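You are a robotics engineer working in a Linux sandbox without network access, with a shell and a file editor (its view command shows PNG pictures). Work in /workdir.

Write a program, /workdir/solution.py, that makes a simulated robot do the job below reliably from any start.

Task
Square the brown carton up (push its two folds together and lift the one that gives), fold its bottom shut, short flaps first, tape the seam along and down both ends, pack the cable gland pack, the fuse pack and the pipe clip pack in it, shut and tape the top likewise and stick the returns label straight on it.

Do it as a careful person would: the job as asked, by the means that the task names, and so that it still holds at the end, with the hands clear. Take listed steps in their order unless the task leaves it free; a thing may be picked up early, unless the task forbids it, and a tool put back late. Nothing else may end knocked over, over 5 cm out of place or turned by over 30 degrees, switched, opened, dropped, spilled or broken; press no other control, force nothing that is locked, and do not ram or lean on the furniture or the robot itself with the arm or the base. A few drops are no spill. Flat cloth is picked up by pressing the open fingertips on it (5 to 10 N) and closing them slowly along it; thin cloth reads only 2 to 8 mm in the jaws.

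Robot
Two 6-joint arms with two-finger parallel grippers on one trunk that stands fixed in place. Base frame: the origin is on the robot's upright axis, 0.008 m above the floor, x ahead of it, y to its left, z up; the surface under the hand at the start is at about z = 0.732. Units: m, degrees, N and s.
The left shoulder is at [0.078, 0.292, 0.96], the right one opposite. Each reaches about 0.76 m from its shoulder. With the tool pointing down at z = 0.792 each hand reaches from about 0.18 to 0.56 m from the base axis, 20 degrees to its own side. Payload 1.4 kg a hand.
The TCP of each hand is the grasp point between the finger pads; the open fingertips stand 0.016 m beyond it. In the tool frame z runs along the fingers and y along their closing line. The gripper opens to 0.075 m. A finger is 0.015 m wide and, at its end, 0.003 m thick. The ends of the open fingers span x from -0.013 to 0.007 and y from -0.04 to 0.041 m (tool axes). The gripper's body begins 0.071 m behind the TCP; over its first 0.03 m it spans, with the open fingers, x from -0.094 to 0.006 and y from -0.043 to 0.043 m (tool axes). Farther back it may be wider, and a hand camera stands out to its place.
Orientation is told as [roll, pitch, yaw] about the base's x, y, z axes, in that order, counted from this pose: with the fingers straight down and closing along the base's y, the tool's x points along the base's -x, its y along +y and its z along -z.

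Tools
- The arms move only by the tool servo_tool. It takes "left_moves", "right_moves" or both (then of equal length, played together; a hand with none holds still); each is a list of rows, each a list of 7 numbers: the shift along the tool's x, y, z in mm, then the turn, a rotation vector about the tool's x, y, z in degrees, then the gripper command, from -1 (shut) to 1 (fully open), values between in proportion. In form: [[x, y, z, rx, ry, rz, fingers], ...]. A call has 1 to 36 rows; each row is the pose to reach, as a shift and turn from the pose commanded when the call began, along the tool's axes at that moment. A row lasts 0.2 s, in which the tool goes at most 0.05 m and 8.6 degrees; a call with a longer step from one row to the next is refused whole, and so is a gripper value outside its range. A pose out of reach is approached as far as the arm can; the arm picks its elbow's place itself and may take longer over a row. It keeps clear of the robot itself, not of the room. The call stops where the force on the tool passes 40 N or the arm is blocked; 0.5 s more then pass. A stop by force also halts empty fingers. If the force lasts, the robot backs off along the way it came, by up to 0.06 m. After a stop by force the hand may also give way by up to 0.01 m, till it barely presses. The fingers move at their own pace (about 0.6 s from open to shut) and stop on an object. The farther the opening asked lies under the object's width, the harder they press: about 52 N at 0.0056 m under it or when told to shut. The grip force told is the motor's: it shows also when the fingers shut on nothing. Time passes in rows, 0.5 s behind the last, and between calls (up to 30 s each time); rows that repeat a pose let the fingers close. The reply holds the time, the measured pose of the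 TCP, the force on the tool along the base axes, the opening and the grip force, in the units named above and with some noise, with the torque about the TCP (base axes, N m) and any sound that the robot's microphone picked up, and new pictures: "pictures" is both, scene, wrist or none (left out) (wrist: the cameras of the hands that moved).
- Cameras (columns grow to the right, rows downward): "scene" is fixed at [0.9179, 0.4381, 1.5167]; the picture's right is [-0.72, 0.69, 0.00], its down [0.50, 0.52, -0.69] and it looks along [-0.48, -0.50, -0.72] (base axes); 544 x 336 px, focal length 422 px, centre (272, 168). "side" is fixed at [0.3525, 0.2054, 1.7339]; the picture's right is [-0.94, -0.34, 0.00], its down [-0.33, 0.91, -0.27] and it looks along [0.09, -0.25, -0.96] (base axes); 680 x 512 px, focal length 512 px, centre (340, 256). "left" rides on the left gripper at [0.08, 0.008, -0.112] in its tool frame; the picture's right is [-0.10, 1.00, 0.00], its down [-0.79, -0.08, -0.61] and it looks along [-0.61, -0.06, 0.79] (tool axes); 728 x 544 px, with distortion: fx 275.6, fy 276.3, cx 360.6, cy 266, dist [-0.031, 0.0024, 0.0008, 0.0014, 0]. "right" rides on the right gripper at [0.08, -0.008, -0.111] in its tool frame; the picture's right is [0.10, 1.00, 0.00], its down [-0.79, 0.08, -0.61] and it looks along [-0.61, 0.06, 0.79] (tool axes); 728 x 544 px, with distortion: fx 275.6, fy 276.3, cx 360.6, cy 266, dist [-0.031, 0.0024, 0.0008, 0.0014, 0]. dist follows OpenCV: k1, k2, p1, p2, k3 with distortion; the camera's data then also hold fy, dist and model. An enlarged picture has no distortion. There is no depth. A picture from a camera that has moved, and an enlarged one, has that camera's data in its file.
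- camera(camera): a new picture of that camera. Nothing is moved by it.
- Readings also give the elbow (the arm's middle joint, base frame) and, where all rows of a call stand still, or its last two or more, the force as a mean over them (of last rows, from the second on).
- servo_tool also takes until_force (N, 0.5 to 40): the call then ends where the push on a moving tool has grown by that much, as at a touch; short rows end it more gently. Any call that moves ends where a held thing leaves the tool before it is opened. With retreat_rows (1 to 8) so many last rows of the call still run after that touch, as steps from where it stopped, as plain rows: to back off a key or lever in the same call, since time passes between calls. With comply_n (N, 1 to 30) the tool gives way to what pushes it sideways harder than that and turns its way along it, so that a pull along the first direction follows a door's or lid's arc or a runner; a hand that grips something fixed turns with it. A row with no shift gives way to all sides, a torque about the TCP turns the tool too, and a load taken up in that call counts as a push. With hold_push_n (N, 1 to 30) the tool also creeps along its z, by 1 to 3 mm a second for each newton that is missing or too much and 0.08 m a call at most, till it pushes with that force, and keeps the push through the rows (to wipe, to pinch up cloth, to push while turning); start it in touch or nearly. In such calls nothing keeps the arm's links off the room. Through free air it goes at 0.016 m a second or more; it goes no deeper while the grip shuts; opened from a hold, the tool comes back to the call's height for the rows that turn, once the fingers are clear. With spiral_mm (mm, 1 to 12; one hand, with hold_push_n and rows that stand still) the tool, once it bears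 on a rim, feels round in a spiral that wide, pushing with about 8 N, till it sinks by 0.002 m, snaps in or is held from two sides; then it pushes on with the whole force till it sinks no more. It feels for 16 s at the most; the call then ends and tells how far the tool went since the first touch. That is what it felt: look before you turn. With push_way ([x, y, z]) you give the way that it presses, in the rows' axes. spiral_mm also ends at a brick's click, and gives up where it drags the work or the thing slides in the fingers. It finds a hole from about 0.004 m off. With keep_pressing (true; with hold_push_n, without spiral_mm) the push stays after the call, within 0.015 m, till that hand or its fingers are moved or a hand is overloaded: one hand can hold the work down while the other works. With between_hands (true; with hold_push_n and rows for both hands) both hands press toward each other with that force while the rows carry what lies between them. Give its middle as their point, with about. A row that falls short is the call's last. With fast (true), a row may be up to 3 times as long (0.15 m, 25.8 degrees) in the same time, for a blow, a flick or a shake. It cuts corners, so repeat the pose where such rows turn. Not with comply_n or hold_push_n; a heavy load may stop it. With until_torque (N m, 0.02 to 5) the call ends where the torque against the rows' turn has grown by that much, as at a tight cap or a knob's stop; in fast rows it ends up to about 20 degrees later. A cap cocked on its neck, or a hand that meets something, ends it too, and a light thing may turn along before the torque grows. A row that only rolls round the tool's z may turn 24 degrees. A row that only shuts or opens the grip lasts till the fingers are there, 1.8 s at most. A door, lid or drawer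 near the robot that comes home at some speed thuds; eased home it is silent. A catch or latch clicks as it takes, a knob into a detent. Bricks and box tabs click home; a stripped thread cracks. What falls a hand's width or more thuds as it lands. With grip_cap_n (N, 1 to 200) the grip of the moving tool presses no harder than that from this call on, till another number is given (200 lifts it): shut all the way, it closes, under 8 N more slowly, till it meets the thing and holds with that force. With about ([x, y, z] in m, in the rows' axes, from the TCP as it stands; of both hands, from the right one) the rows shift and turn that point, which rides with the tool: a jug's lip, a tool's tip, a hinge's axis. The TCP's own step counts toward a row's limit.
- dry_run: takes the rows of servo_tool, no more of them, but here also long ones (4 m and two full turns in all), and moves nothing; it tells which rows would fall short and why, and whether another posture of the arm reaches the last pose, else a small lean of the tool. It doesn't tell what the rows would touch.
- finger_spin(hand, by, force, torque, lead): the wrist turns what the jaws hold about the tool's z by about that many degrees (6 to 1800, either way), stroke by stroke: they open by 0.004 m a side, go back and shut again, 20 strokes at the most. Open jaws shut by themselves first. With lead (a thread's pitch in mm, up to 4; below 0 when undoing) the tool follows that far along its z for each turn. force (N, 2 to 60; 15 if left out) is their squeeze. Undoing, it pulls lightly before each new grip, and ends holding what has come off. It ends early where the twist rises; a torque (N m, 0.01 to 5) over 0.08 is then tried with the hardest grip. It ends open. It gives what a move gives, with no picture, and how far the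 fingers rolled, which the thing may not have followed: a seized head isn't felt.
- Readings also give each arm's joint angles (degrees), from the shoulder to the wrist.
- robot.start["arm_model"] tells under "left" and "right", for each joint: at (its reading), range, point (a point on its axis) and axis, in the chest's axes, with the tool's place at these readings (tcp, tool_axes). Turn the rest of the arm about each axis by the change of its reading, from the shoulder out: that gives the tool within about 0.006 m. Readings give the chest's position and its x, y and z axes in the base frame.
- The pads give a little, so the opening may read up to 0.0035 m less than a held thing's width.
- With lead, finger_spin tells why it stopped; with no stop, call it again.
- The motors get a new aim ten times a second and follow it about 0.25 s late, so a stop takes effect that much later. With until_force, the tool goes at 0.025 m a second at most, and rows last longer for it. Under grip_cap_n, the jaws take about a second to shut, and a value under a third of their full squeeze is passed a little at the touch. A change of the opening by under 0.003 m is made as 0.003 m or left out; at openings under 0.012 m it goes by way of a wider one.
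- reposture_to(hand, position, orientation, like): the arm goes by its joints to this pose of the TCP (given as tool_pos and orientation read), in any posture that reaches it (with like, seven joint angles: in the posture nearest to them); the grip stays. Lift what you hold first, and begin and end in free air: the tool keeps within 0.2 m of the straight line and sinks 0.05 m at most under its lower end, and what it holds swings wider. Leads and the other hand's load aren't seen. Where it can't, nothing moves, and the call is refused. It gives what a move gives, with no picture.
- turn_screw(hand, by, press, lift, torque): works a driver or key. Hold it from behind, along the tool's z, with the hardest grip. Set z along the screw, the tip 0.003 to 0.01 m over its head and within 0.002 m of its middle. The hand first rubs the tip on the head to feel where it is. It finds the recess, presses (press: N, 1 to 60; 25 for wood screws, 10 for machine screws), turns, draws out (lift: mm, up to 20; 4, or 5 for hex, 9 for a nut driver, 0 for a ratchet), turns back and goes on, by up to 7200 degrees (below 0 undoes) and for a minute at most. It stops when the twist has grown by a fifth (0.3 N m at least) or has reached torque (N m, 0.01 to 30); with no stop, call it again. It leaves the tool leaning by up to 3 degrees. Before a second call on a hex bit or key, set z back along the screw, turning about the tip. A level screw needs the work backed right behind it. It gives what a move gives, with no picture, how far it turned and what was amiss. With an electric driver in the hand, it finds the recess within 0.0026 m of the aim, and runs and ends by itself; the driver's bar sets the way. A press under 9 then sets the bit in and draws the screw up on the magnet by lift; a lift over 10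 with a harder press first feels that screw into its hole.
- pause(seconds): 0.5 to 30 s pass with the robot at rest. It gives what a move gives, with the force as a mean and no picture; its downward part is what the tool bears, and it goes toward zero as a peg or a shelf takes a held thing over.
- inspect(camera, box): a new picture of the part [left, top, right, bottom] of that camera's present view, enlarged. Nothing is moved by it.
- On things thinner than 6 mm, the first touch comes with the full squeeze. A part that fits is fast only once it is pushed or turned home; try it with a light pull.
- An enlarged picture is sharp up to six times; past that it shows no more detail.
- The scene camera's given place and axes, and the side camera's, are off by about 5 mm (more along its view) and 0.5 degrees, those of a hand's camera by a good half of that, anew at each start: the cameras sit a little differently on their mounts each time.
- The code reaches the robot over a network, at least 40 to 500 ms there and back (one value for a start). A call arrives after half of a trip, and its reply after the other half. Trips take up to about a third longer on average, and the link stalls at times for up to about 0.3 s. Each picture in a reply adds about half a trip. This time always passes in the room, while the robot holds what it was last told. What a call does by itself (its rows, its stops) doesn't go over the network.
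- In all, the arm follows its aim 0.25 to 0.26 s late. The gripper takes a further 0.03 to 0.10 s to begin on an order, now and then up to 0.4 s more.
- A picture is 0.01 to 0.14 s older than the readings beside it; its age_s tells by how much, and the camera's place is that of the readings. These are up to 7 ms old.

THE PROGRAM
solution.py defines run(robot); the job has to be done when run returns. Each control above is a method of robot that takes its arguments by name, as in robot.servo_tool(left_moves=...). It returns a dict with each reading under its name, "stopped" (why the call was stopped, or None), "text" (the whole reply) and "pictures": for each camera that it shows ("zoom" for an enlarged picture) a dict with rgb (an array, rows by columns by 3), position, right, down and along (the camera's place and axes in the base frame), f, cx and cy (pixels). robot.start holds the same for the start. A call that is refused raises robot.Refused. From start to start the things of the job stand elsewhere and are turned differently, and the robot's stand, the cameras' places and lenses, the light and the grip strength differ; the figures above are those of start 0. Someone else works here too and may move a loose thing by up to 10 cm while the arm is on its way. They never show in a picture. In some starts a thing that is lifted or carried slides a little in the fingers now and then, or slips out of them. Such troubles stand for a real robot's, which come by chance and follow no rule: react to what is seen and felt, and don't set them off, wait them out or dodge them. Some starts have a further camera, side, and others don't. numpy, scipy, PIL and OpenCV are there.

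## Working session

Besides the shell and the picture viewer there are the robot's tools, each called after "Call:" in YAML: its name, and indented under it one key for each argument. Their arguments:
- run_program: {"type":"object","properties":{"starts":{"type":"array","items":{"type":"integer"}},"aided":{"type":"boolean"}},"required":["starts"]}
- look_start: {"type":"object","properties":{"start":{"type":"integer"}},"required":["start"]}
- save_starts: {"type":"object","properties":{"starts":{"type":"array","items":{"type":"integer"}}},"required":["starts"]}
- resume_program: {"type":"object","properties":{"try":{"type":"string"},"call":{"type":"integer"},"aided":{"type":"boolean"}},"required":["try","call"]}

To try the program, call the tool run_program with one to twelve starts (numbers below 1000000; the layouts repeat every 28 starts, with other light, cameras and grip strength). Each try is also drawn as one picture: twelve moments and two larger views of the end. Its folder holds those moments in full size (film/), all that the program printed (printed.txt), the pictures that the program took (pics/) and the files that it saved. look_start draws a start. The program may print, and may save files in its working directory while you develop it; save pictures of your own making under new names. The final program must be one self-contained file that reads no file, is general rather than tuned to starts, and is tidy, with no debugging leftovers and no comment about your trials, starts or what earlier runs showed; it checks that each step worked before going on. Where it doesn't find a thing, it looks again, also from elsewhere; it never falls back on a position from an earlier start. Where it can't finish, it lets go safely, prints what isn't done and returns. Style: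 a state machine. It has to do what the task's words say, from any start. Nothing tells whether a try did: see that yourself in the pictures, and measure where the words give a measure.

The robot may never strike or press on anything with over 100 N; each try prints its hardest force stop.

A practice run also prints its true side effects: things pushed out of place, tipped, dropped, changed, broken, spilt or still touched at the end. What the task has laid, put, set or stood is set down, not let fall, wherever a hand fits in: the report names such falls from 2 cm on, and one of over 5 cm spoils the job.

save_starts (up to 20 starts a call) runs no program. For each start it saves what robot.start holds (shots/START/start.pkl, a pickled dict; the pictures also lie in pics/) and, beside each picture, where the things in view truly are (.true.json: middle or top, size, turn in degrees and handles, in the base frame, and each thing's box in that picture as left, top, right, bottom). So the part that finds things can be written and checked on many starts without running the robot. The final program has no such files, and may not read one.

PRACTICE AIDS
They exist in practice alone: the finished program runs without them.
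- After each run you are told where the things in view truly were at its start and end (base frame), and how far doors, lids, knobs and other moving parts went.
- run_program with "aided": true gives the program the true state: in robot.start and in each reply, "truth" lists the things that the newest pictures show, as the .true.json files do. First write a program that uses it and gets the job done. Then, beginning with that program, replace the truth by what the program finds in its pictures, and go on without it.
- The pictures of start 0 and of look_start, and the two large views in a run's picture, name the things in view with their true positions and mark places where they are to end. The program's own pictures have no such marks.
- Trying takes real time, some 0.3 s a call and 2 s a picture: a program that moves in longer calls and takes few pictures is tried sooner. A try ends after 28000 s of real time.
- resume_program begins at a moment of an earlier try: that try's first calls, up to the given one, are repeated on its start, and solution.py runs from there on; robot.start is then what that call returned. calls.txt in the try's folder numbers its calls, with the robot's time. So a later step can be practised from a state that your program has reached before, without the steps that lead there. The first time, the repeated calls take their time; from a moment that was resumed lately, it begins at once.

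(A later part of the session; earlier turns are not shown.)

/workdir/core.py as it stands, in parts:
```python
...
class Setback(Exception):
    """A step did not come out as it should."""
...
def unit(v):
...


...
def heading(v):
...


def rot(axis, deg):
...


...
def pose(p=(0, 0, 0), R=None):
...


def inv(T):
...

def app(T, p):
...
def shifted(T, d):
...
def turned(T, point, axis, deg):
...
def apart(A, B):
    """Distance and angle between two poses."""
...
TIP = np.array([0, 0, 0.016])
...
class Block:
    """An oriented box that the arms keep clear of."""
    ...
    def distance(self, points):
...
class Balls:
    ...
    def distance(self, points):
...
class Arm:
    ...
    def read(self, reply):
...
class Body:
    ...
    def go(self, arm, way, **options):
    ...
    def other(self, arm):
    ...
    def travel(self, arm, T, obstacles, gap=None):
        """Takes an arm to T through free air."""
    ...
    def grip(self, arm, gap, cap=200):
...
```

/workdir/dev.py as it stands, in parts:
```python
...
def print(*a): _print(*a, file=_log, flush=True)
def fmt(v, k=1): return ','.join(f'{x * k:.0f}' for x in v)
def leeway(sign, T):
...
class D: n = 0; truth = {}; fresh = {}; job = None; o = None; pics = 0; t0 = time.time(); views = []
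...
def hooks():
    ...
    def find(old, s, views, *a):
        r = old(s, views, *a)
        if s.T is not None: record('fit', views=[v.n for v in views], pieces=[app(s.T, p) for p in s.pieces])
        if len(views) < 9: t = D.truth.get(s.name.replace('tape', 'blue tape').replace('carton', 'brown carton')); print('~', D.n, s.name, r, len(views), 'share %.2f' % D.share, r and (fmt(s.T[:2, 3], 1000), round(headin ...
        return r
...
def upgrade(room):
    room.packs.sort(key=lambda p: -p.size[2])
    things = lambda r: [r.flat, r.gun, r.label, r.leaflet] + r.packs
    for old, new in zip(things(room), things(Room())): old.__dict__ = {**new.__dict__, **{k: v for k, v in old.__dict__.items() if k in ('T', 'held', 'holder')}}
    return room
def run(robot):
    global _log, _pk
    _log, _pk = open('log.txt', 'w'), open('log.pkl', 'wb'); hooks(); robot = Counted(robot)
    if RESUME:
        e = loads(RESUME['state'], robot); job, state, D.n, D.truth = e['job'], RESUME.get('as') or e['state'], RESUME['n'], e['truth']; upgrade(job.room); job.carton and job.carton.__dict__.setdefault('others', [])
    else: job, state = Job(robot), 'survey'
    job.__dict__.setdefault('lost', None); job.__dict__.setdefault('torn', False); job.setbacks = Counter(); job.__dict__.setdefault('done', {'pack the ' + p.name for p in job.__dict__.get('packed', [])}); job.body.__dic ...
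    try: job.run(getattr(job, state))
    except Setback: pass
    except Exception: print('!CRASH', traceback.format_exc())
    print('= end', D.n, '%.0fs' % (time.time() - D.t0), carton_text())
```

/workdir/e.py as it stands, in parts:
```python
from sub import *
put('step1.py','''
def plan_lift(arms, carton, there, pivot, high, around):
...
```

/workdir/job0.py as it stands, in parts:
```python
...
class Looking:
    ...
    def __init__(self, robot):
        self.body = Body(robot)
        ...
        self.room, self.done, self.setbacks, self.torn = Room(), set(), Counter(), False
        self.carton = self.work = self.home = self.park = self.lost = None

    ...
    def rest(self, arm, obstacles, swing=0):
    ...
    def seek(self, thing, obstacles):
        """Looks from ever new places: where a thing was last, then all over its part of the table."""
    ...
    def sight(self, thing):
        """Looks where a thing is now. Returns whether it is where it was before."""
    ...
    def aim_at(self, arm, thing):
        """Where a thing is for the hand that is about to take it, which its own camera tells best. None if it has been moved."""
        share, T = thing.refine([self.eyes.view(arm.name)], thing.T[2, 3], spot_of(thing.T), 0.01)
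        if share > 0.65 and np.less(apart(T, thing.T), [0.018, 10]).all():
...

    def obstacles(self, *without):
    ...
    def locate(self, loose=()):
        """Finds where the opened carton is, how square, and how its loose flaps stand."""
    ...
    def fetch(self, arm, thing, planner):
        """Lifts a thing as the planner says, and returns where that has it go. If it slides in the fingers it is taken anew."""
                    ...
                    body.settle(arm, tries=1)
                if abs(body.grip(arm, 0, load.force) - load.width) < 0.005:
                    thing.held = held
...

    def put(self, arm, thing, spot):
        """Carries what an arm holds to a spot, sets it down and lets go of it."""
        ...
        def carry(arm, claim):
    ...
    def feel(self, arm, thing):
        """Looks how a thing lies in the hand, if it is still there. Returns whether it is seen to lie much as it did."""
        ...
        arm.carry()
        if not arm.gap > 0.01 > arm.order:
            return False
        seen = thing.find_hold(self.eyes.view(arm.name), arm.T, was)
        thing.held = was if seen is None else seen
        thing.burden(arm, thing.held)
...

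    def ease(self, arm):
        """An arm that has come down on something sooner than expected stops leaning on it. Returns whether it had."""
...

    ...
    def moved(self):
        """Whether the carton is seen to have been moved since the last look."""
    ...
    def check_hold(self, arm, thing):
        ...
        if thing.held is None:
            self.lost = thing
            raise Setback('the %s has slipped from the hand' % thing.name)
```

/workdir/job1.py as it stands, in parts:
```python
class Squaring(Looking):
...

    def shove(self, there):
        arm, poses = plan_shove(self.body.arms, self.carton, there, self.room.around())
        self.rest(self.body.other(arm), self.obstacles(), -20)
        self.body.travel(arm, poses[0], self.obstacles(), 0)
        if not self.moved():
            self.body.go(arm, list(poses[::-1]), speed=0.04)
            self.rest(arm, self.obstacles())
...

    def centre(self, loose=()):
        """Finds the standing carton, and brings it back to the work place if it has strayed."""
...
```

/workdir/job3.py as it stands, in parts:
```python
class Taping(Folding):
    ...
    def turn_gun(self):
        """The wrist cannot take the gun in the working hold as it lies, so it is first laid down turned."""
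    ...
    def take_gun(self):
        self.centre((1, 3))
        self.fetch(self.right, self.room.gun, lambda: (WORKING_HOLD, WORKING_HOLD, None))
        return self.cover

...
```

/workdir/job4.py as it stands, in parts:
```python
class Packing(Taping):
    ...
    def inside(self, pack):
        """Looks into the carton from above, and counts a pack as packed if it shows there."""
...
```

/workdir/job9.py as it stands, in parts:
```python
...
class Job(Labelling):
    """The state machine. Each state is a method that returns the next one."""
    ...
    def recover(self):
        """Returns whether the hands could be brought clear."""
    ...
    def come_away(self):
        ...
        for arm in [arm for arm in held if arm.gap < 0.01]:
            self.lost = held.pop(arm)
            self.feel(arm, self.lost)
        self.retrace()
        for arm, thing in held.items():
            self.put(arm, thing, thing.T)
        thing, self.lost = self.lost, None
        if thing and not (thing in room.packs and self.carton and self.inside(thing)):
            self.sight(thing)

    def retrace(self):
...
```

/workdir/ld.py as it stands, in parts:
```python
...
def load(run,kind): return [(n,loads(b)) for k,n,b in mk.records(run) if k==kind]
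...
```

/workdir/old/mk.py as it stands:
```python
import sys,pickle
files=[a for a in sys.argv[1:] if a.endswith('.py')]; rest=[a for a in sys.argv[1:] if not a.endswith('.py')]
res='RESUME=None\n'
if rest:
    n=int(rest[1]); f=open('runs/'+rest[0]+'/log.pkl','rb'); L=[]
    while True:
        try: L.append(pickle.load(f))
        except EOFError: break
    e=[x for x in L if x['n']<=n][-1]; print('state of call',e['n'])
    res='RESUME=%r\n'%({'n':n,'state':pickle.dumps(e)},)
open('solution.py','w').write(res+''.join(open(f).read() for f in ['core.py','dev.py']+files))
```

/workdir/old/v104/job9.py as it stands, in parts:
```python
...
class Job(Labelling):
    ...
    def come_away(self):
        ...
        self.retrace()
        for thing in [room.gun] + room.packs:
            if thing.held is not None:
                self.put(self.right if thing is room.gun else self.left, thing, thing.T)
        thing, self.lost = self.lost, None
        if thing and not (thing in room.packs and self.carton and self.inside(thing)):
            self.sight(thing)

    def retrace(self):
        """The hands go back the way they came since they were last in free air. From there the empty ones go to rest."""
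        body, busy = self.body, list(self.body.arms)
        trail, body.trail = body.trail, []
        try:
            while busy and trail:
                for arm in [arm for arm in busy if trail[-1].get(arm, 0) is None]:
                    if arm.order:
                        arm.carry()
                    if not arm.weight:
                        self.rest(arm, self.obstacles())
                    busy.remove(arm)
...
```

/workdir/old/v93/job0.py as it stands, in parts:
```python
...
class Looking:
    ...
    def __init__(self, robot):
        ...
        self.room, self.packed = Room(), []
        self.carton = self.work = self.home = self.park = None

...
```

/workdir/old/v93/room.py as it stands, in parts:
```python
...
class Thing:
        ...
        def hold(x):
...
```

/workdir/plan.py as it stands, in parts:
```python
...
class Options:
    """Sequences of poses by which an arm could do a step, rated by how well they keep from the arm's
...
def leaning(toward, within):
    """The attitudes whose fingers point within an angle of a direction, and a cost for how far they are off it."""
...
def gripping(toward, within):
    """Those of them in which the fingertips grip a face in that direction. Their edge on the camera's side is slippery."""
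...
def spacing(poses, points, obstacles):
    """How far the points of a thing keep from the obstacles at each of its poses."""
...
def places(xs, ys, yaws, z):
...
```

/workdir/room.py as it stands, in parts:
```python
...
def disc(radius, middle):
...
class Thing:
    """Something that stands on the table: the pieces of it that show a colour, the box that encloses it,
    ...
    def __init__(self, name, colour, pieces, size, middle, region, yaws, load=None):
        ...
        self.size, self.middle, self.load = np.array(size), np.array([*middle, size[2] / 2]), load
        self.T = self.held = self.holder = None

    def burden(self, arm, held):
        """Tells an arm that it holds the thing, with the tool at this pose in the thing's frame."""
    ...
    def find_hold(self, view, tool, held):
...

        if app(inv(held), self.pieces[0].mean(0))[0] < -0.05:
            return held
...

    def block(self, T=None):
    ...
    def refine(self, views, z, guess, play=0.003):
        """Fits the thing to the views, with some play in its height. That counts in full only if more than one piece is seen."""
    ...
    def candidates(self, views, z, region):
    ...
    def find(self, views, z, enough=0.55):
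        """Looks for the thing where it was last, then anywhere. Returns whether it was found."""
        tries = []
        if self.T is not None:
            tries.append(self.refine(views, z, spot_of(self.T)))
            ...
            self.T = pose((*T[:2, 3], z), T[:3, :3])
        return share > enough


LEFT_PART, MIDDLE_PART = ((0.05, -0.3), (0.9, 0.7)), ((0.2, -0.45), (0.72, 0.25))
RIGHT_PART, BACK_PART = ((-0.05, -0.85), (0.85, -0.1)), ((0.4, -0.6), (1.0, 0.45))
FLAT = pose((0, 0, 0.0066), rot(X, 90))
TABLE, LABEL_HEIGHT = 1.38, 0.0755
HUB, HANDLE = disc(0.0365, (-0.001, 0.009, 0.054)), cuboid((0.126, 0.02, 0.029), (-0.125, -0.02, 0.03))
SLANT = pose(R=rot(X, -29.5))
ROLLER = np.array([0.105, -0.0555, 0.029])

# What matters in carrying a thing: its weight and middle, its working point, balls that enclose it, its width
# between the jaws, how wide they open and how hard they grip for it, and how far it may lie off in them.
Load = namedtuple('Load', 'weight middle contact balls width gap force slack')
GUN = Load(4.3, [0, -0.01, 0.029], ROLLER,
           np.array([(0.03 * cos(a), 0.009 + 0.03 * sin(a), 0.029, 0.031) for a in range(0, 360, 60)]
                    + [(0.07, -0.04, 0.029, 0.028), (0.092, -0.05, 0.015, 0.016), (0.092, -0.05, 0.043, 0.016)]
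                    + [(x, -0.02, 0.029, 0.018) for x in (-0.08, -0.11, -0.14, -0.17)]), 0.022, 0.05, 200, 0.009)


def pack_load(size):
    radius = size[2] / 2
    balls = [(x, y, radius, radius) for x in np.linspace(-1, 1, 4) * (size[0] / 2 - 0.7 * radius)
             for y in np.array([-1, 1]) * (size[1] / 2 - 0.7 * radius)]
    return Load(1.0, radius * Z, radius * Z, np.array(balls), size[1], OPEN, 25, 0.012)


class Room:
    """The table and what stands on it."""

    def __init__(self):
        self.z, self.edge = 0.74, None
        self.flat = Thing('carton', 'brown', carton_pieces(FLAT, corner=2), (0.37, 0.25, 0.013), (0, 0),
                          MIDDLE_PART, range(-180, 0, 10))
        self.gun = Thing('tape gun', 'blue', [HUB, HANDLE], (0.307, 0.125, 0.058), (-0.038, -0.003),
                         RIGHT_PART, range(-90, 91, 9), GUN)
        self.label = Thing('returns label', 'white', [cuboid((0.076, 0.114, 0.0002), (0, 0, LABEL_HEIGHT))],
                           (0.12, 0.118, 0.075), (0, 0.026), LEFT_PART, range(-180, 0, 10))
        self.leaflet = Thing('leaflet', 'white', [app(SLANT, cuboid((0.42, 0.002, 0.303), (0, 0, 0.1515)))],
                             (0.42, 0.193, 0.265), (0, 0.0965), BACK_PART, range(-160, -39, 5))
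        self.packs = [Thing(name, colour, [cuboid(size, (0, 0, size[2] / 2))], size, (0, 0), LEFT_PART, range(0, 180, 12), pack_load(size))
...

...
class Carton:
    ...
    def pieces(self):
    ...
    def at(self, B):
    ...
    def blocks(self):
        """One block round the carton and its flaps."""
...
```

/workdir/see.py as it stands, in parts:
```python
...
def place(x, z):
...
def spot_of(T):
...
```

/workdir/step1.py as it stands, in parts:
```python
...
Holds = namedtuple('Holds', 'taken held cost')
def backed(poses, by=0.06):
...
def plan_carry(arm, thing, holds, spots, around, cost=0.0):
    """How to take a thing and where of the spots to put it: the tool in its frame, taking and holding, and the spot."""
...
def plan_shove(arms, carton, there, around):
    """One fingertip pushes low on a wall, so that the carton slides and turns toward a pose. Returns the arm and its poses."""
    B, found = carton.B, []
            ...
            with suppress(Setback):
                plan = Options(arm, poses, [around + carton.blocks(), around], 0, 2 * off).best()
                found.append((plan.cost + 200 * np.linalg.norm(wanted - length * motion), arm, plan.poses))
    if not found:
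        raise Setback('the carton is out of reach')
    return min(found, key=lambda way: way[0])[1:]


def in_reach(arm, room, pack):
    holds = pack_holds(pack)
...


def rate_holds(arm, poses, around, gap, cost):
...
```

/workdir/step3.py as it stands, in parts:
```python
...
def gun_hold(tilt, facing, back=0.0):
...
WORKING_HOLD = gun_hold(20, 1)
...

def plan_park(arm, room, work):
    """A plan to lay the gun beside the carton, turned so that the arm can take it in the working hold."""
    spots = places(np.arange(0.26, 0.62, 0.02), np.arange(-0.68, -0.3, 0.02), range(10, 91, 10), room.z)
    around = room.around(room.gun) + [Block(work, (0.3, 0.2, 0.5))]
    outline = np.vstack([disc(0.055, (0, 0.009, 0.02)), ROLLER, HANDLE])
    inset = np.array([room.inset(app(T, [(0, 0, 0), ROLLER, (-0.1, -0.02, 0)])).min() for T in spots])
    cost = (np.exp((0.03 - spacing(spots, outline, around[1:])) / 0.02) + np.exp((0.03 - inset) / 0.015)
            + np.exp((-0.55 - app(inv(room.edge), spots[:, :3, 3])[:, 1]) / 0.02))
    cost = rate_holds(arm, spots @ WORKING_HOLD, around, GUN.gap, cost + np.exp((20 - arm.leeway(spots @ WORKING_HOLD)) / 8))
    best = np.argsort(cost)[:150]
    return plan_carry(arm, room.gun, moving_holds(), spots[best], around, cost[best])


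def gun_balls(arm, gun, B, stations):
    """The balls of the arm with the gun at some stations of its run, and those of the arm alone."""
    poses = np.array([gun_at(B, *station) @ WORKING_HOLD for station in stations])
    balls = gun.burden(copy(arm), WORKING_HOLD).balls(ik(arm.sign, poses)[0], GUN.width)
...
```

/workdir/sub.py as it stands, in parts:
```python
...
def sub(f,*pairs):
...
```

View /workdir/v/m.png

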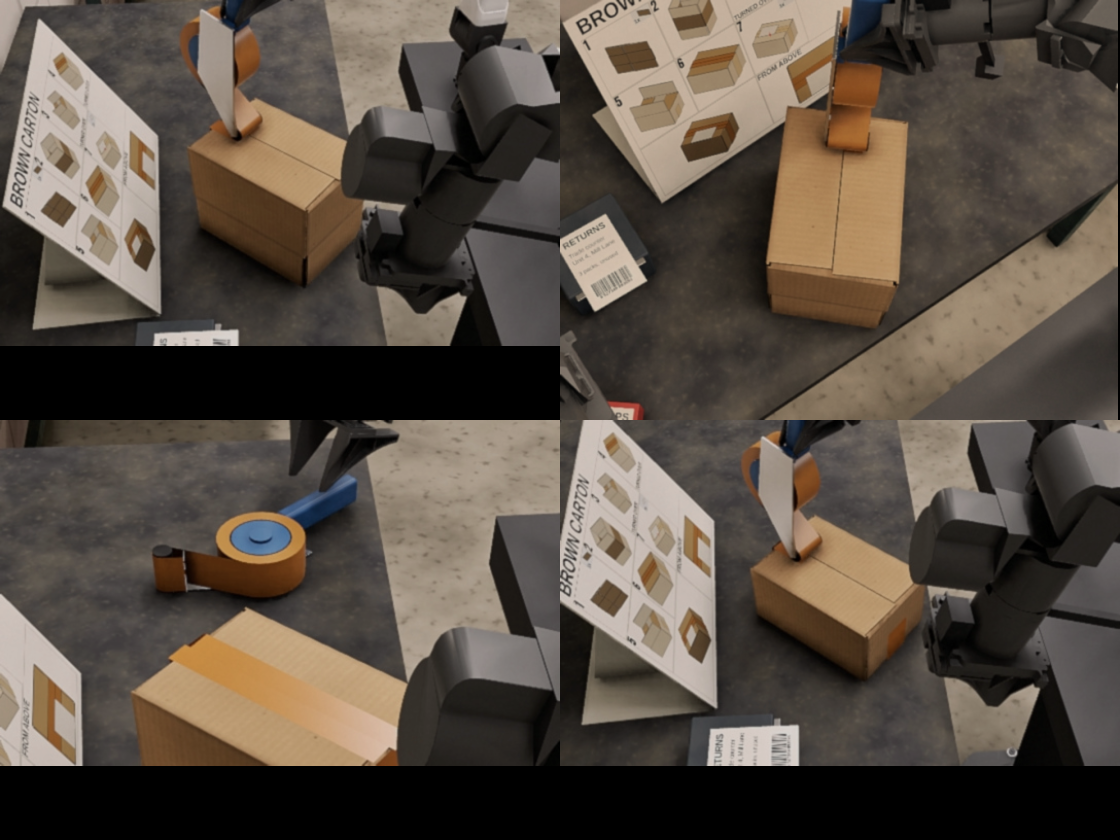

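```bash
cd /workdir && cat > t2.py <<'E'
from sub import *
sub('room.py','''        self.T = self.held = self.holder = None
''','''        self.T = self.held = self.holder = None
        self.fallen = False
''',
'''        if app(inv(held), self.pieces[0].mean(0))[0] < -0.05:''','''        if self.fallen or app(inv(held), self.pieces[0].mean(0))[0] < -0.05:''',
'''        tries = []
        if self.T is not None:''','''        if self.fallen:
            return len(views) > 2 and self.find_fallen(views, z)
        tries = []
        if self.T is not None:''',
'''        return share > enough

''','''        return share > enough

    def postures(self):
        """The ways in which the thing can rest on the table."""
        return [pose(-(self.pieces[0] @ R[2]).min() * Z, R) for R in (rot(X, 0), rot(X, 90), rot(Y, 90))]

    def agreement(self, views, T):
        """How well whatever else shows of the thing suits a pose that was found by its last piece."""
        return 1

    def find_fallen(self, views, z):
        found = []
        for posture in self.postures():
            posture = shifted(posture, app(posture, self.pieces[-1].mean(0)) * [-1, -1, 0])
            part = copy(self)
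            part.pieces, part.yaws = [app(posture, self.pieces[-1])], range(0, 180, 10)
            for (_, x), turn in product(part.candidates(views, z, WHOLE_TABLE), (0, 180)):
                share, T = part.refine(views, z, x + turn * Z)
                T = place(spot_of(T), z) @ posture
                found.append((share * self.agreement(views, T), T))
        score, T = max(found, key=lambda one: one[0], default=(0, None))
        if score > 0.4:
            self.T = T
        return score > 0.4


class Gun(Thing):
    """The tape gun also rests on its hub, or on edge in three ways. Its roll and hub tell these apart."""

    def postures(self):
        on_edge = [pose(height * Z, rot(X, -90) @ rot(Z, turn)) for turn, height in ((-22, 0.061), (51, 0.059), (187, 0.053))]
        return [pose(), FLIPPED] + on_edge

    def agreement(self, views, T):
        hits = []
        for view in views:
            facing = unit(app(inv(T), view.T[:3, 3]))[2]
            brown, seen = view.read('brown', app(T, ROLL[None]))
            blue, shows = view.read('blue', app(T, (HUB[None] + HUB.mean(0)) / 2))
            hits += [*brown[seen], *np.abs(blue - (facing < 0))[shows & (abs(facing) > 0.25)]]
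        return sum(hits) / (len(hits) + 1)

''',
'''FLAT = pose(''','''WHOLE_TABLE = (0, -0.85), (0.9, 0.7)
FLAT = pose(''',
'''SLANT = pose(''','''ROLL, FLIPPED = disc(0.046, (0, 0.009, 0.029)), turned(pose(), HANDLE.mean(0), X, 180)
SLANT = pose(''',
'''Thing('tape gun', 'blue', [HUB, HANDLE], (0.307, 0.125, 0.058), (-0.038, -0.003),
                         RIGHT_PART''','''Gun('tape gun', 'blue', [HUB, HANDLE], (0.307, 0.125, 0.058), (-0.038, -0.003),
                       RIGHT_PART''')
put('step3.py','''
def moving_holds(posture=pose()):
    ways = [(tilt, roll, facing, back) for tilt in range(-20, 61, 10) for roll in (-16, -8, 0, 8, 16)
            for facing, back in ((-1, 0), (-1, 0.04), (1, 0)) if tilt > 40 or not back]
    held = np.array([gun_hold(tilt, facing, back) for tilt, _, facing, back in ways])
    return Holds(posture @ [turned(T, T[:3, 3], X, way[1]) for T, way in zip(held, ways)], posture @ held,
                 np.array([((tilt - 15) / 40) ** 2 + (roll / 10) ** 2 + 45 * back + 1.5 * (facing + 1) for tilt, roll, facing, back in ways]))

def gun_spots(room, work, step, yaws):
    """Places beside the carton where the gun could lie, and a cost for how tight they are."""
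    spots = places(np.arange(0.26, 0.62, step), np.arange(-0.68, -0.3, step), yaws, room.z)
    around = room.around(room.gun) + [Block(work, (0.3, 0.2, 0.5))]
    outline = np.vstack([disc(0.055, (0, 0.009, 0.02)), ROLLER, HANDLE])
    inset = np.array([room.inset(app(T, [(0, 0, 0), ROLLER, (-0.1, -0.02, 0)])).min() for T in spots])
    cost = (np.exp((0.03 - spacing(spots, outline, around[1:])) / 0.02) + np.exp((0.03 - inset) / 0.015)
            + np.exp((-0.55 - app(inv(room.edge), spots[:, :3, 3])[:, 1]) / 0.02))
    return spots, cost, around
''')
s=open('step3.py').read(); i=s.index('def gun_spots'); g=s[i:]; s=s[:i].rstrip('\n')+'\n'
s=s.replace('def plan_park',g+'\n\ndef plan_park'); open('step3.py','w').write(s)
put('step3.py','''
def plan_park(arm, room, work):
    """A plan to lay the gun beside the carton, turned so that the arm can take it in the working hold."""
    spots, cost, around = gun_spots(room, work, 0.02, range(10, 91, 10))
    cost = rate_holds(arm, spots @ WORKING_HOLD, around, GUN.gap, cost + np.exp((20 - arm.leeway(spots @ WORKING_HOLD)) / 8))
    best = np.argsort(cost)[:150]
    return plan_carry(arm, room.gun, moving_holds(), spots[best], around, cost[best])

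def plan_raise(arm, room, work):
    """A plan to stand the gun, which lies on its hub, on its back where it has room to be tipped over."""
    spots, cost, around = gun_spots(room, work, 0.04, range(0, 360, 15))
    spots = spots @ shifted(turned(pose(), np.array([-0.188, -0.01, 0]), rot(Z, 22) @ X, -100), 0.009 * Z)
    cost += np.exp((0.12 - room.inset(spots[:, :3, 3])) / 0.03) + np.exp((0.05 - spacing(spots, ROLL, around[1:])) / 0.02)
    best = np.argsort(cost)[:400]
    return plan_carry(arm, room.gun, moving_holds(FLIPPED), spots[best], around, cost[best])
''')
sub('step1.py','''def in_reach(''','''def plan_topple(arms, room, thing, around):
    """A fingertip pushes over a thing that stands on edge: the gun from the side of its hub, a pack from either."""
    middle, found = app(thing.T, thing.load.middle), []
    top = middle + min(0.03, 0.7 * (middle[2] - room.z)) * Z
    for side, arm in product((1,) if thing is room.gun else (1, -1), arms):
        push = -side * thing.T[:3, 2]
        landing, (R, off) = middle + 0.06 * push, leaning(push - 1.5 * Z, 45)
        tight = np.exp((0.04 - min(room.inset(landing), *(o.distance(landing) for o in around[1:]))) / 0.02)
        poses = at([top + (d - thing.size[2] / 2) * push for d in (-0.025, 0.015 + 0.6 * thing.size[2])], R)
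        with suppress(Setback):
            found.append((Options(arm, poses, [around + [thing.block()], around], 0, 4 * off + tight).best(), arm))
    if not found:
        raise Setback('the %s is out of reach' % thing.name)
    return min(found, key=lambda way: way[0].cost)


def in_reach(''','''                plan = Options(arm, poses, [around + carton.blocks(), around], 0, 2 * off).best()
                found.append((plan.cost + 200 * np.linalg.norm(wanted - length * motion), arm, plan.poses))
''','''                cost = 2 * off + 200 * np.linalg.norm(wanted - length * motion)
                found.append((Options(arm, poses, [around + carton.blocks(), around], 0, cost).best(), arm))
''','''key=lambda way: way[0])[1:]''','''key=lambda way: way[0].cost)''','''Returns the arm and its poses.''','''Returns the plan and the arm.''')
put('job1.py','''
    def shove(self, there):
        plan, arm = plan_shove(self.body.arms, self.carton, there, self.room.around())
        self.prod(arm, plan, self.moved)
        self.locate()
''')
sub('job0.py','''    def ease(self''','''    def prod(self, arm, plan, moved=bool):
        """A fingertip makes one stroke, unless its aim is found to have moved on the way there."""
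        self.rest(self.body.other(arm), self.obstacles(), -20)
        self.body.travel(arm, plan.poses[0], self.obstacles(), 0)
        if not moved():
            self.body.go(arm, list(plan.poses[::-1]), speed=0.04)
            self.rest(arm, self.obstacles())

    def ease(self''','''            self.lost = thing
            raise''','''            raise''','''        if not arm.gap > 0.01 > arm.order:
            return False
''','''        if not arm.gap > 0.01 > arm.order:
            thing.T, thing.fallen = place(spot_of(arm.T @ inv(was)), self.room.z), app(arm.T, TIP)[2] > self.room.z + 0.05
            return False
''',''' = self.park = self.lost = None''',''' = self.park = None''')
sub('job9.py','''            self.lost = held.pop(arm)
            self.feel(arm, self.lost)
''','''            self.feel(arm, held.pop(arm))
''','''        thing, self.lost = self.lost, None
        if thing and not (thing in room.packs and self.carton and self.inside(thing)):
            self.sight(thing)
''','''        for thing in [room.gun] + room.packs:
            if thing.fallen and not (thing in room.packs and self.carton and self.inside(thing)):
                self.set_right(thing)
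            thing.fallen = False

    def set_right(self, thing):
        """Finds a thing that has fallen and brings it to lie as it did."""
        for _ in range(6):
            self.seek(thing, self.obstacles())
            if thing.T[2, 2] > 0.5:
                return
            if thing.T[2, 2] < -0.5:
                self.put(self.right, thing, self.fetch(self.right, thing, lambda: plan_raise(self.right, self.room, self.work)))
            else:
                plan, arm = plan_topple(self.body.arms, self.room, thing, self.obstacles(thing))
                self.prod(arm, plan)
        raise Setback('the %s cannot be set right' % thing.name)
''')
sub('job0.py','''        share, T = thing.refine([self.eyes.view(arm.name)]''','''        if thing.fallen:
            return thing.T
        share, T = thing.refine([self.eyes.view(arm.name)]''')
sub('job3.py','''        self.centre((1, 3))
        self.fetch(self.right, self.room.gun, lambda: (WORKING_HOLD, WORKING_HOLD, None))
''','''        gun, holds = self.room.gun, Holds(WORKING_HOLD[None], WORKING_HOLD[None], 0)

        def planner():
            return plan_carry(self.right, gun, holds, gun.T[None], self.obstacles(gun))

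        self.centre((1, 3))
        try:
            planner()
        except Setback:
            self.turn_gun()
        self.fetch(self.right, gun, planner)
''')
sub('dev.py',"job.__dict__.setdefault('lost', None); ","","if k in ('T', 'held', 'holder')}}","if k in ('T', 'held', 'holder', 'fallen')}}; old.__class__ = new.__class__",
"r and (fmt(s.T[:2, 3], 1000), round(heading(s.T[:, 0]))), t and (fmt(t['centre'], 1000), t['yaw']))","r and (fmt(s.T[:2, 3], 1000), round(heading(s.T[:, 0]))), t and (fmt(t['centre'], 1000), t['yaw']), *[fmt(s.T[2, :3], 100), t and t['tilt']] * s.fallen)")
E
python3 t2.py; cat > x1.py <<'E'
def exp(self):
    body, arm, gun = self.body, self.right, self.room.gun
    for roll, pitch, h in ((100, 10, 0.10), (-80, 0, 0.09), (130, 30, 0.17), (70, 30, 0.17), (-130, 20, .15)):
        try:
            self.take_gun()
            T = None
            G = np.array([pose((x, y, self.room.z + h), rot(Z, yaw) @ rot(Y, pitch) @ rot(X, roll)) for x in (0.4, 0.45) for y in (-0.42, -0.48) for yaw in range(0, 360, 10)])
            body.travel(arm, Options(arm, (G @ gun.held)[:, None], [self.obstacles()], 0.02).best().poses[0], self.obstacles())
            arm.carry(); body.grip(arm, 0.06); self.feel(arm, gun); self.rest(arm, self.obstacles())
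            print('DROPPED', D.truth.get('blue tape gun'))
            self.recover()
        except Setback as e:
            print('!EXP', e); self.recover()
Job.exp = exp
Job.centre = lambda *a: None
E
python3 mk.py 119_start75 return_gun as=exp x1.py; ./da 0,5,12,27,66
```

```text
resume 119_start75 678
0 ;5 ;12 ;27 slide1 asidep2;66 ;
```

```bash
cd /workdir && cat > t2.py <<'E'
from sub import *
sub('job0.py','''            thing.T, thing.fallen = place(spot_of(arm.T @ inv(was)), self.room.z), app(arm.T, TIP)[2] > self.room.z + 0.05
''','''            if app(arm.T, TIP)[2] > self.room.z + 0.05:
                thing.T, thing.fallen = place(spot_of(arm.T @ inv(was)), self.room.z), True
''')
E
python3 t2.py; python3 mk.py 119_start75 return_gun as=exp x1.py
```

```text
resume 119_start75 678
```

Call:
resume_program:
  try: "119_start75"
  call: 678
  aided: true

```text
start 75: the program ran to its end; ended at 1638 s after 309 calls; force stops 0; side effects: none; picture: runs/122_start75/film.png
truly, at the start (base frame, m): brown carton middle [0.483, -0.108, 0.736], turned -93.0 degrees; cable gland pack middle [0.333, 0.147, 0.754], turned -81.0 degrees; brown carton inside top [0.438, -0.106, 0.813], turned -93.0 degrees; fuse pack middle [0.45, 0.123, 0.744], turned -141.0 degrees; pipe clip pack middle [0.387, 0.307, 0.753], turned -129.0 degrees; returns label middle [0.557, 0.201, 0.81], turned -91.0 degrees; brown carton left bottom flap middle [0.399, -0.069, 0.743], turned to 0.0 degrees (shut 90.0, open 0.0); brown carton front bottom flap middle [0.394, -0.104, 0.736], turned to 0.0 degrees (shut 90.0, open 0.0); brown carton back bottom flap middle [0.387, -0.254, 0.745], turned to 0.0 degrees (shut 90.0, open 0.0); brown carton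 left wall middle [0.484, -0.073, 0.743], turned to 2.0 degrees (shut 90.0, open 0.0); brown carton back wall middle [0.476, -0.258, 0.745], turned to 178.0 degrees (shut 90.0, open 0.0); brown carton left top flap middle [0.569, -0.077, 0.743], turned to 0.0 degrees (shut 90.0, open 0.0); brown carton front top flap middle [0.571, -0.112, 0.736], turned to 0.0 degrees (shut 90.0, open 0.0); brown carton back top flap middle [0.565, -0.262, 0.745], turned to 0.0 degrees (shut 90.0, open 0.0); leaflet middle [0.727, -0.123, 0.867], turned -87.0 degrees
truly, at the end (base frame, m): brown carton middle [0.673, 0.029, 0.787], turned -67.0 degrees; cable gland pack middle [0.653, -0.024, 0.762], turned -75.0 degrees; brown carton inside top [0.602, -0.001, 0.742], turned -67.0 degrees; fuse pack middle [0.62, -0.051, 0.791], turned 112.0 degrees; pipe clip pack middle [0.591, -0.062, 0.761], turned 115.0 degrees; returns label middle [0.557, 0.201, 0.81], turned -91.0 degrees; label feeder middle [0.583, 0.2, 0.772], turned -91.0 degrees; brown carton left wall middle [0.56, 0.1, 0.787], turned to 87.9 degrees (shut 90.0, open 0.0); brown carton left top flap middle [0.576, 0.066, 0.834], turned to 89.9 degrees (shut 90.0, open 0.0)
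truly, parts that move: brown carton left bottom flap turns from 90 (shut) to 0 (open) degrees: 0 at the start, 0 to 117.7 on the way, 89.7 at the end; brown carton front bottom flap turns from 90 (shut) to 0 (open) degrees: 0 at the start, 0 to 90.3 on the way, 90 at the end; brown carton back bottom flap turns from 90 (shut) to 0 (open) degrees: 0 at the start, -7.3 to 90.3 on the way, 90 at the end; brown carton left wall turns from 90 (shut) to 0 (open) degrees: 2 at the start, 2 to 135 on the way, 87.9 at the end; brown carton back wall turns from 90 (shut) to 0 (open) degrees: 178 at the start, 45 to 178 on the way, 92.1 at the end; brown carton left top flap turns from 90 (shut) to 0 (open) degrees: 0 at the start, 0 to 115.7 on the way, 89.9 at the end; brown carton front top flap turns from 90 (shut) to 0 (open) degrees: 0 at the start, -8.8 to 90.3 on the way, 90.2 at the end; brown carton back top flap turns from 90 (shut) to 0 (open) degrees: 0 at the start, -0.1 to 90.3 on the way, 90.2 at the end
```

```bash
cd /workdir && W=250 ./rg 122_75 678 990 "settle\|travel\|come_away\|retrace\|release\|grip" c | sed 's/# wall.*@/@/; s/DROPPED.*centre/DROP/' | cut -c1-130 | head -110
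```

```text
= 678 exp 883s wall 88 ftf=90 ltf=90 @480,-31,787 y-43 t90
 679 travel r 356,-608,797 e -1,-4,1 F 1,0,-1 g 50 @480,-31,787 y-43 t90 
 681 travel r 357,-604,790 e -3,-2,-1 F 1,0,-2 g 50 @480,-31,787 y-43 t90 
 682 settle r 359,-600,790 e -1,2,-1 F 1,0,-1 g 50 @480,-31,787 y-43 t90 
 683 settle r 361,-602,790 e 1,-1,-0 F 1,0,-1 g 50 @480,-31,787 y-43 t90 
 684 fetch r 375,-591,744 e 2,-0,0 F 1,0,-1 g 50 @430,-89,787 y-43 t90 
 685 settle r 372,-590,743 e -1,1,-0 F 0,0,-0 g 50 @430,-89,787 y-43 t90 
 686 grip r 373,-590,743 e 0,1,-0 F -0,-0,-0 g 22 @430,-89,787 y-43 t90 
 687 fetch r 540,-503,785 e 1,0,-1 F -0,-0,-0 g 22 @430,-89,787 y-43 t90 
~ 688 hold -1,0,-3, 0,0,0, 397,-550,782 404,-546,779, 0
 689 come_away l 307,301,1022 e -0,1,-0 F -0,0,0 g 0 | r 542,-502,783 e 1,0,-0 F -1,-0,0 g 22 @430,-89,787 y-43 t90 
 690 travel l 307,301,1022 e -0,1,-0 F -0,0,0 g 0 @430,-89,787 y-43 t90 
 691 travel r 541,-502,790 e 2,0,1 F -1,-0,0 g 22 @430,-89,787 y-43 t90 
~ 692 hold 1,0,0, 0,0,0, 396,-551,789 404,-547,786, 0
 693 put r 545,-508,782 e 6,-5,6 F -0,-0,-0 g 22 @480,-31,787 y-43 t90 
 694 settle r 538,-499,775 e -2,3,-0 F -1,-0,-0 g 22 @430,-89,787 y-43 t90 
 695 settle r 539,-500,775 e -1,2,-1 F -0,-0,-0 g 22 @430,-89,787 y-43 t90 
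 696 settle r 541,-502,775 e 1,0,-1 F -1,-0,-0 g 22 @430,-89,787 y-43 t90 
 697 put r 540,-503,767 e 1,-1,4 F -0,-0,-1 g 22 @430,-89,787 y-43 t90 
 698 release r 373,-593,744 e 0,-2,2 F 0,0,-2 g 22 @430,-89,787 y-43 t90 
 699 grip r 373,-594,743 e 0,-3,1 F 0,0,-1 g 50 @430,-89,787 y-43 t90 
 700 release r 354,-602,810 e -3,2,-3 F -0,-0,0 g 50 @480,-31,787 y-43 t90 
~ 703 tape gun True 3 share 0.92 424,-528, 38 404,-549,763, 39.0
 704 travel r 357,-607,793 e -1,-1,-3 F 0,-0,-1 g 50 @480,-31,787 y-43 t90 
 706 travel r 359,-605,788 e -2,-2,-1 F 1,0,-3 g 50 @480,-31,787 y-43 t90 
 707 settle r 360,-603,786 e -1,0,-3 F 1,0,-1 g 50 @480,-31,787 y-43 t90 
 708 settle r 359,-601,788 e -2,2,-2 F 0,0,0 g 50 @480,-31,787 y-43 t90 
 709 settle r 361,-604,790 e 1,-1,0 F 0,0,-0 g 50 @480,-31,787 y-43 t90 
 710 fetch r 375,-595,743 e 1,-2,1 F 1,1,-1 g 50 @430,-89,787 y-43 t90 
 711 settle r 373,-591,743 e -1,2,1 F 0,0,-0 g 50 @430,-89,787 y-43 t90 
 712 grip r 373,-591,743 e -1,2,0 F 0,0,-0 g 22 @430,-89,787 y-43 t90 
 713 fetch r 541,-503,787 e -0,4,2 F 0,0,-0 g 22 @430,-89,787 y-43 t90 
~ 714 hold -1,0,-2, 0,0,0, 397,-549,784 404,-546,781, 1
 715 travel r 448,-373,889 e -2,1,5 F 1,0,-1 g 22 @430,-89,787 y-43 t90 
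 716 grip r 432,-559,844 e -0,0,-2 F 0,0,-0 g 60 @430,-89,787 y-43 t90 
 717 travel r 307,-299,1017 e -1,1,-5 F -1,-1,7 g 22 @430,-88,787 y-43 t90 
 718 come_away l 307,301,1022 e -0,1,-0 F -0,0,0 g 0 | r 307,-299,1017 e -1,1,-5 F -1,-1,7 g 22 @430,-88,787 y-43 t90 
 719 travel l 307,301,1022 e -0,1,-0 F -0,0,0 g 0 @430,-88,787 y-43 t90 
 720 travel r 307,-299,1017 e -1,1,-5 F -1,-1,7 g 22 @430,-88,787 y-43 t90 
 721 travel r 332,-453,948 e -1,-1,-9 F -1,0,2 g 22 @430,-88,787 y-43 t90 
~ 722 tape gun False 1 share 0.72 False 292,-443,938, 149.0 0,0,100 41
 723 travel r 394,-431,960 e -14,-2,-17 F -0,1,5 g 22 @430,-88,787 y-43 t90 
~ 724 tape gun False 2 share 0.72 False 404,-384,959, 53.0 0,0,100 29
 725 travel r 412,-544,847 e -13,-1,-22 F 1,-0,6 g 22 @430,-88,787 y-43 t90 
~ 726 tape gun False 3 share 0.08 False 440,-515,876, 31.0 0,0,100 16
 727 travel r 275,-609,896 e -10,4,-24 F 0,-1,6 g 22 @480,-30,787 y-43 t90 
~ 728 tape gun False 3 share 0.12 False 307,-600,928, 1.0 0,0,100 29
 729 travel r 554,-385,855 e -11,-4,-20 F -0,1,4 g 22 @430,-88,787 y-43 t90 
~ 730 tape gun False 3 share 0.09 False 553,-335,850, 68.0 0,0,100 33
 731 travel r 493,-586,844 e -12,3,-15 F 1,-0,2 g 22 @480,-30,787 y-43 t90 
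~ 732 tape gun False 3 share 0.10 False 516,-542,828, 33.0 0,0,100 45
 733 travel r 426,-145,873 e 9,18,5 F -2,-4,-1 g 22 @429,-88,787 y-42 t90 
~ 734 tape gun False 3 share 0.19 False 392,-110,888, 117.0 0,0,100 12
 735 come_away l 307,301,1022 e -0,1,-0 F -0,0,0 g 0 | r 423,-146,873 e 7,17,5 F -1,-3,-2 g 22 @429,-88,787 y-42 t90 
 736 travel l 307,301,1022 e -0,1,-0 F -0,0,0 g 0 @429,-88,787 y-42 t90 
 737 travel r 307,-297,1017 e -0,3,-5 F -1,-0,4 g 22 @429,-88,787 y-42 t90 
 738 travel r 332,-452,950 e -1,-0,-7 F -0,0,1 g 22 @429,-88,787 y-42 t90 
~ 739 tape gun False 1 share 0.19 False 288,-441,963, 150.0 0,0,100 14
 740 travel r 419,-448,887 e -9,-2,-13 F -0,1,4 g 22 @429,-88,787 y-42 t90 
~ 741 tape gun False 2 share 0.19 False 415,-398,900, 75.0 0,0,100 15
 742 travel r 389,-545,832 e -9,1,-21 F -0,-0,6 g 22 @429,-88,787 y-42 t90 
~ 743 tape gun False 3 share 0.06 False 396,-529,879, 24.0 0,0,100 52
 744 travel r 249,-626,867 e -6,6,-20 F -0,-1,5 g 22 @479,-29,787 y-42 t90 
~ 745 tape gun False 3 share 0.13 False 260,-636,912, -38.0 0,0,100 62
 746 travel r 473,-490,1006 e -5,-5,-23 F 0,0,4 g 22 @429,-88,787 y-42 t90 
~ 747 tape gun False 3 share 0.14 False 474,-460,1048, 48.0 0,0,100 42
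 748 travel r 389,-709,920 e -11,1,-25 F -0,0,6 g 22 @479,-29,787 y-42 t90 
~ 749 tape gun False 3 share 0.13 False 406,-689,962, 12.0 0,0,100 41
 750 travel r 453,-210,874 e -3,-7,-13 F -0,0,5 g 22 @429,-88,787 y-42 t90 
~ 751 tape gun False 3 share 0.15 False 441,-166,899, 90.0 0,0,100 3
 752 come_away l 307,301,1022 e -0,1,-0 F -0,0,0 g 0 | r 452,-209,874 e -3,-6,-13 F -0,0,6 g 22 @429,-88,787 y-42 t90 
 753 travel l 307,301,1022 e -0,1,-0 F -0,0,0 g 0 @429,-88,787 y-42 t90 
 754 travel r 309,-301,1017 e 1,-1,-5 F -1,-0,4 g 22 @429,-88,787 y-42 t90 
 755 travel r 331,-451,949 e -1,2,-8 F -1,-0,2 g 22 @429,-88,787 y-42 t90 
~ 756 tape gun False 1 share 0.15 False 288,-439,961, 150.0 0,0,100 14
 757 travel r 419,-450,888 e -9,-3,-11 F 0,1,4 g 22 @429,-88,787 y-42 t90 
~ 758 tape gun False 2 share 0.15 False 415,-399,901, 75.0 0,0,100 15
 759 travel r 389,-545,831 e -8,2,-23 F -1,-1,6 g 22 @429,-88,787 y-42 t90 
~ 760 tape gun False 3 share 0.06 False 397,-528,878, 25.0 0,0,100 52
 761 travel r 248,-627,867 e -7,4,-20 F 1,-0,5 g 22 @479,-29,787 y-42 t90 
~ 762 tape gun False 3 share 0.14 False 260,-637,912, -37.0 0,0,100 62
 763 travel r 472,-490,1006 e -6,-5,-23 F -0,0,4 g 22 @429,-88,787 y-42 t90 
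~ 764 tape gun False 3 share 0.15 False 473,-459,1048, 48.0 0,0,100 42
 765 travel r 357,-661,1004 e -8,-2,-25 F -0,-0,5 g 22 @479,-29,787 y-42 t90 
~ 766 tape gun False 3 share 0.14 False 372,-634,1043, 18.0 0,0,100 41
 767 travel r 425,-151,867 e 8,13,-1 F -1,-2,0 g 22 @429,-88,787 y-42 t90 
~ 768 tape gun False 3 share 0.11 False 393,-115,883, 118.0 0,0,100 9
 769 travel r 454,-557,795 e -2,3,-3 F -0,-1,-1 g 50 @436,-80,787 y-48 t90 
 770 travel r 456,-559,788 e 0,2,-1 F -0,-1,-1 g 50 @436,-80,787 y-48 t90 
 771 settle r 452,-560,787 e -3,1,-1 F -1,-0,0 g 50 @436,-80,787 y-48 t90 
 772 settle r 456,-563,789 e 0,-2,0 F -0,-0,-0 g 50 @436,-80,787 y-48 t90 
 773 fetch r 456,-570,740 e 2,-0,0 F 0,-1,-2 g 50 @436,-80,787 y-48 t90 
 774 settle r 454,-570,737 e 0,-0,-2 F -0,-1,-1 g 50 @436,-80,787 y-48 t90 
 775 grip r 453,-569,737 e -1,1,-2 F -0,-0,-0 g 0 @436,-80,787 y-48 t90 
 776 release r 453,-569,737 e -1,1,-2 F -0,-0,-0 g 0 @436,-80,787 y-48 t90 
 777 grip r 459,-571,738 e 5,-1,-1 F -1,0,-0 g 50 @436,-80,787 y-48 t90 
 778 release r 453,-559,810 e -3,1,-3 F -0,1,3 g 50 @436,-80,787 y-48 t90 
~ 781 tape gun True 3 share 0.52 357,-171, 131 364,-211,784, 130.0 37,-93,0 90
 782 come_away l 307,301,1022 e -0,1,-0 F -0,0,0 g 0 | r 453,-559,810 e -3,1,-3 F -0,1,3 g 50 @436,-80,787 y-48 t90 
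 783 travel l 307,301,1022 e -0,1,-0 F -0,0,0 g 0 @436,-80,787 y-48 t90 
 784 travel r 305,-300,1022 e -3,0,-0 F -0,0,0 g 0 @436,-80,787 y-48 t90 
 785 travel r 316,-239,929 e -1,1,-2 F -0,0,-0 g 0 @436,-80,787 y-48 t90 
~ 786 tape gun False 1 share 0.52 False 364,-211,784, 130.0 37,-93,0 90
 787 travel r 358,-295,916 e -1,1,-1 F -0,-0,1 g 0 @436,-80,787 y-48 t90 
~ 788 tape gun False 2 share 0.52 False 364,-211,784, 130.0 37,-93,0 90
 789 travel r 304,-544,1005 e -2,1,0 F -1,0,2 g 0 @491,-26,787 y-48 t90 
~ 790 tape gun True 3 share 0.64 356,-167, 131 364,-211,784, 130.0 37,-93,0 90
 791 travel l 289,385,1021 e -3,0,-1 F -0,-0,0 g 0 @491,-26,787 y-48 t90 
 792 travel r 296,-226,836 e 1,-2,1 F 1,3,-4 g 0 @436,-80,787 y-48 t90 
 793 prod r 293,-224,835 e -3,1,-0 F -1,-2,3 g 0 @439,-77,787 y-49 t90 
```

View /workdir/runs/122_start75/film.png

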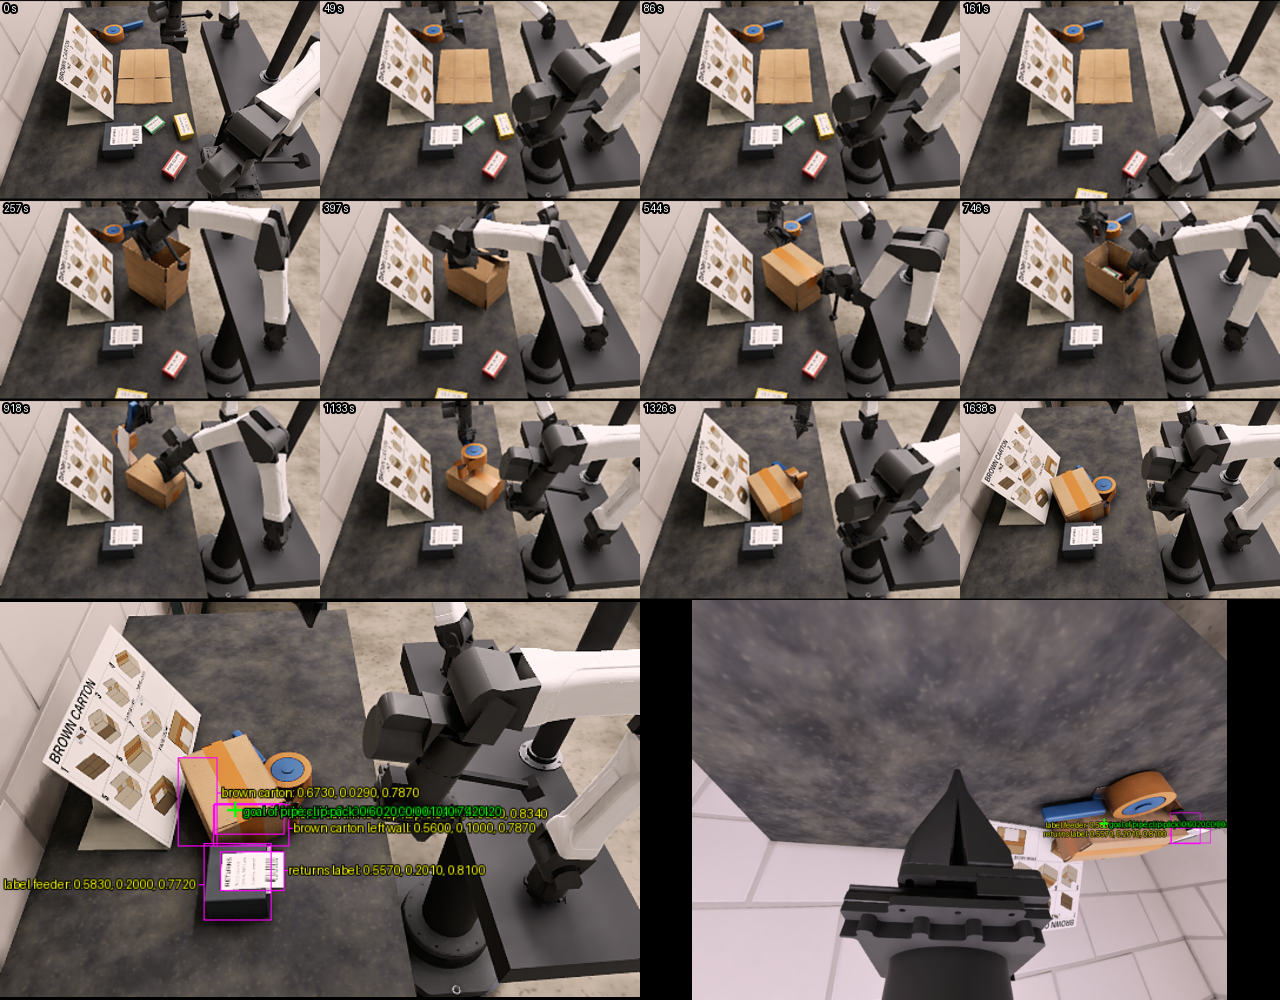

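```bash
cd /workdir && grep -m3 "EXP" runs/122_start75/log.txt; cat > t2.py <<'E'
from sub import *
put('step3.py','''
def plan_raise(arm, room, work):
    """A plan to roll the fallen gun toward its plate: from its hub onto its edge, or from an edge until it tips over."""
    _, up, out = room.gun.T[2, :3]
    turn, edge, lean = (180, 22, -100) if out < -0.5 else (90, 22, -30) if up < 0 else (-90, -7, 35)
    spots, cost, around = gun_spots(room, work, 0.04, range(0, 360, 15))
    leaning = rot(rot(Z, edge) @ X, lean)
    lowest = (np.vstack([disc(0.053, (0, 0.009, z)) for z in (0.005, 0.053)] + [disc(0.012, ROLLER * [1, 1, 0])]) @ leaning[2]).min()
    best = np.argsort(cost)[:400]
    holds = moving_holds(shifted(turned(pose(), WORKING_HOLD[:3, 3], X, turn), 0.01 * Z))
    return plan_carry(arm, room.gun, holds, spots[best] @ pose(-lowest * Z, leaning), around, cost[best])
'''.replace('leaning','tilted'))
sub('step3.py','plan_raise','plan_roll')
put('step1.py','''
def plan_topple(arms, room, pack, around):
    """A fingertip pushes over a pack that stands on edge. Returns the plan and the arm."""
    middle, thick, found = app(pack.T, pack.middle), pack.size[2], []
    for push, arm in product((pack.T[:3, 2], -pack.T[:3, 2]), arms):
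        landing, (R, off) = middle + 0.06 * push, gripping(push, 61)
        tight = np.exp((0.04 - min(room.inset(landing), *(o.distance(landing) for o in around[1:]))) / 0.02)
        poses = at([middle + 0.75 * (middle[2] - room.z) * Z + (d - thick / 2) * push for d in (-0.025, 0.008 + 0.9 * thick)], R)
        with suppress(Setback):
            found.append((Options(arm, poses, [around + [pack.block()], around], 0, 2 * off + tight).best(), arm))
    if not found:
        raise Setback('the %s is out of reach' % pack.name)
    return min(found, key=lambda way: way[0].cost)
''')
sub('job9.py','''            if thing.T[2, 2] < -0.5:''','''            if thing is self.room.gun:''','plan_raise','plan_roll')
sub('job0.py','- load.width) < 0.005:','- load.width) < 0.005 + 0.006 * thing.fallen:')
sub('room.py','ROLL, FLIPPED = disc(0.046, (0, 0.009, 0.029)), turned(pose(), HANDLE.mean(0), X, 180)','ROLL = disc(0.046, (0, 0.009, 0.029))','[pose(), FLIPPED]','[pose(), turned(pose(), HANDLE.mean(0), X, 180)]')
E
python3 t2.py; cat > x1.py <<'E'
def exp(self):
    body, arm, gun = self.body, self.right, self.room.gun
    for roll, pitch, h in ((-85, 0, 0.075), (85, 0, 0.08), (-125, 25, 0.12), (125, 25, 0.12)):
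        try:
            self.fetch(arm, gun, lambda: plan_park(arm, self.room, self.work))
            G = np.array([pose((x, y, self.room.z + h), rot(Z, yaw) @ rot(Y, pitch) @ rot(X, roll)) for x in (0.42, 0.47) for y in (-0.42, -0.48) for yaw in range(0, 360, 10)])
            P = Options(arm, np.stack([G @ gun.held, backed(G @ gun.held)], 1), [self.obstacles()] * 2, 0.02).best().poses
            body.travel(arm, P[0], self.obstacles())
            arm.carry(); body.grip(arm, 0.075); self.feel(arm, gun); body.go(arm, P[1]); self.rest(arm, self.obstacles()); gun.fallen = True
            print('DROPPED', roll)
            self.recover()
        except Setback as e:
            print('!EXP', e); self.recover()
Job.exp = exp
E
python3 mk.py 119_start75 return_gun as=exp x1.py
```

```text
!EXP the right arm cannot reach
!EXP the right arm has no room
!EXP the right arm cannot reach
resume 119_start75 678
```

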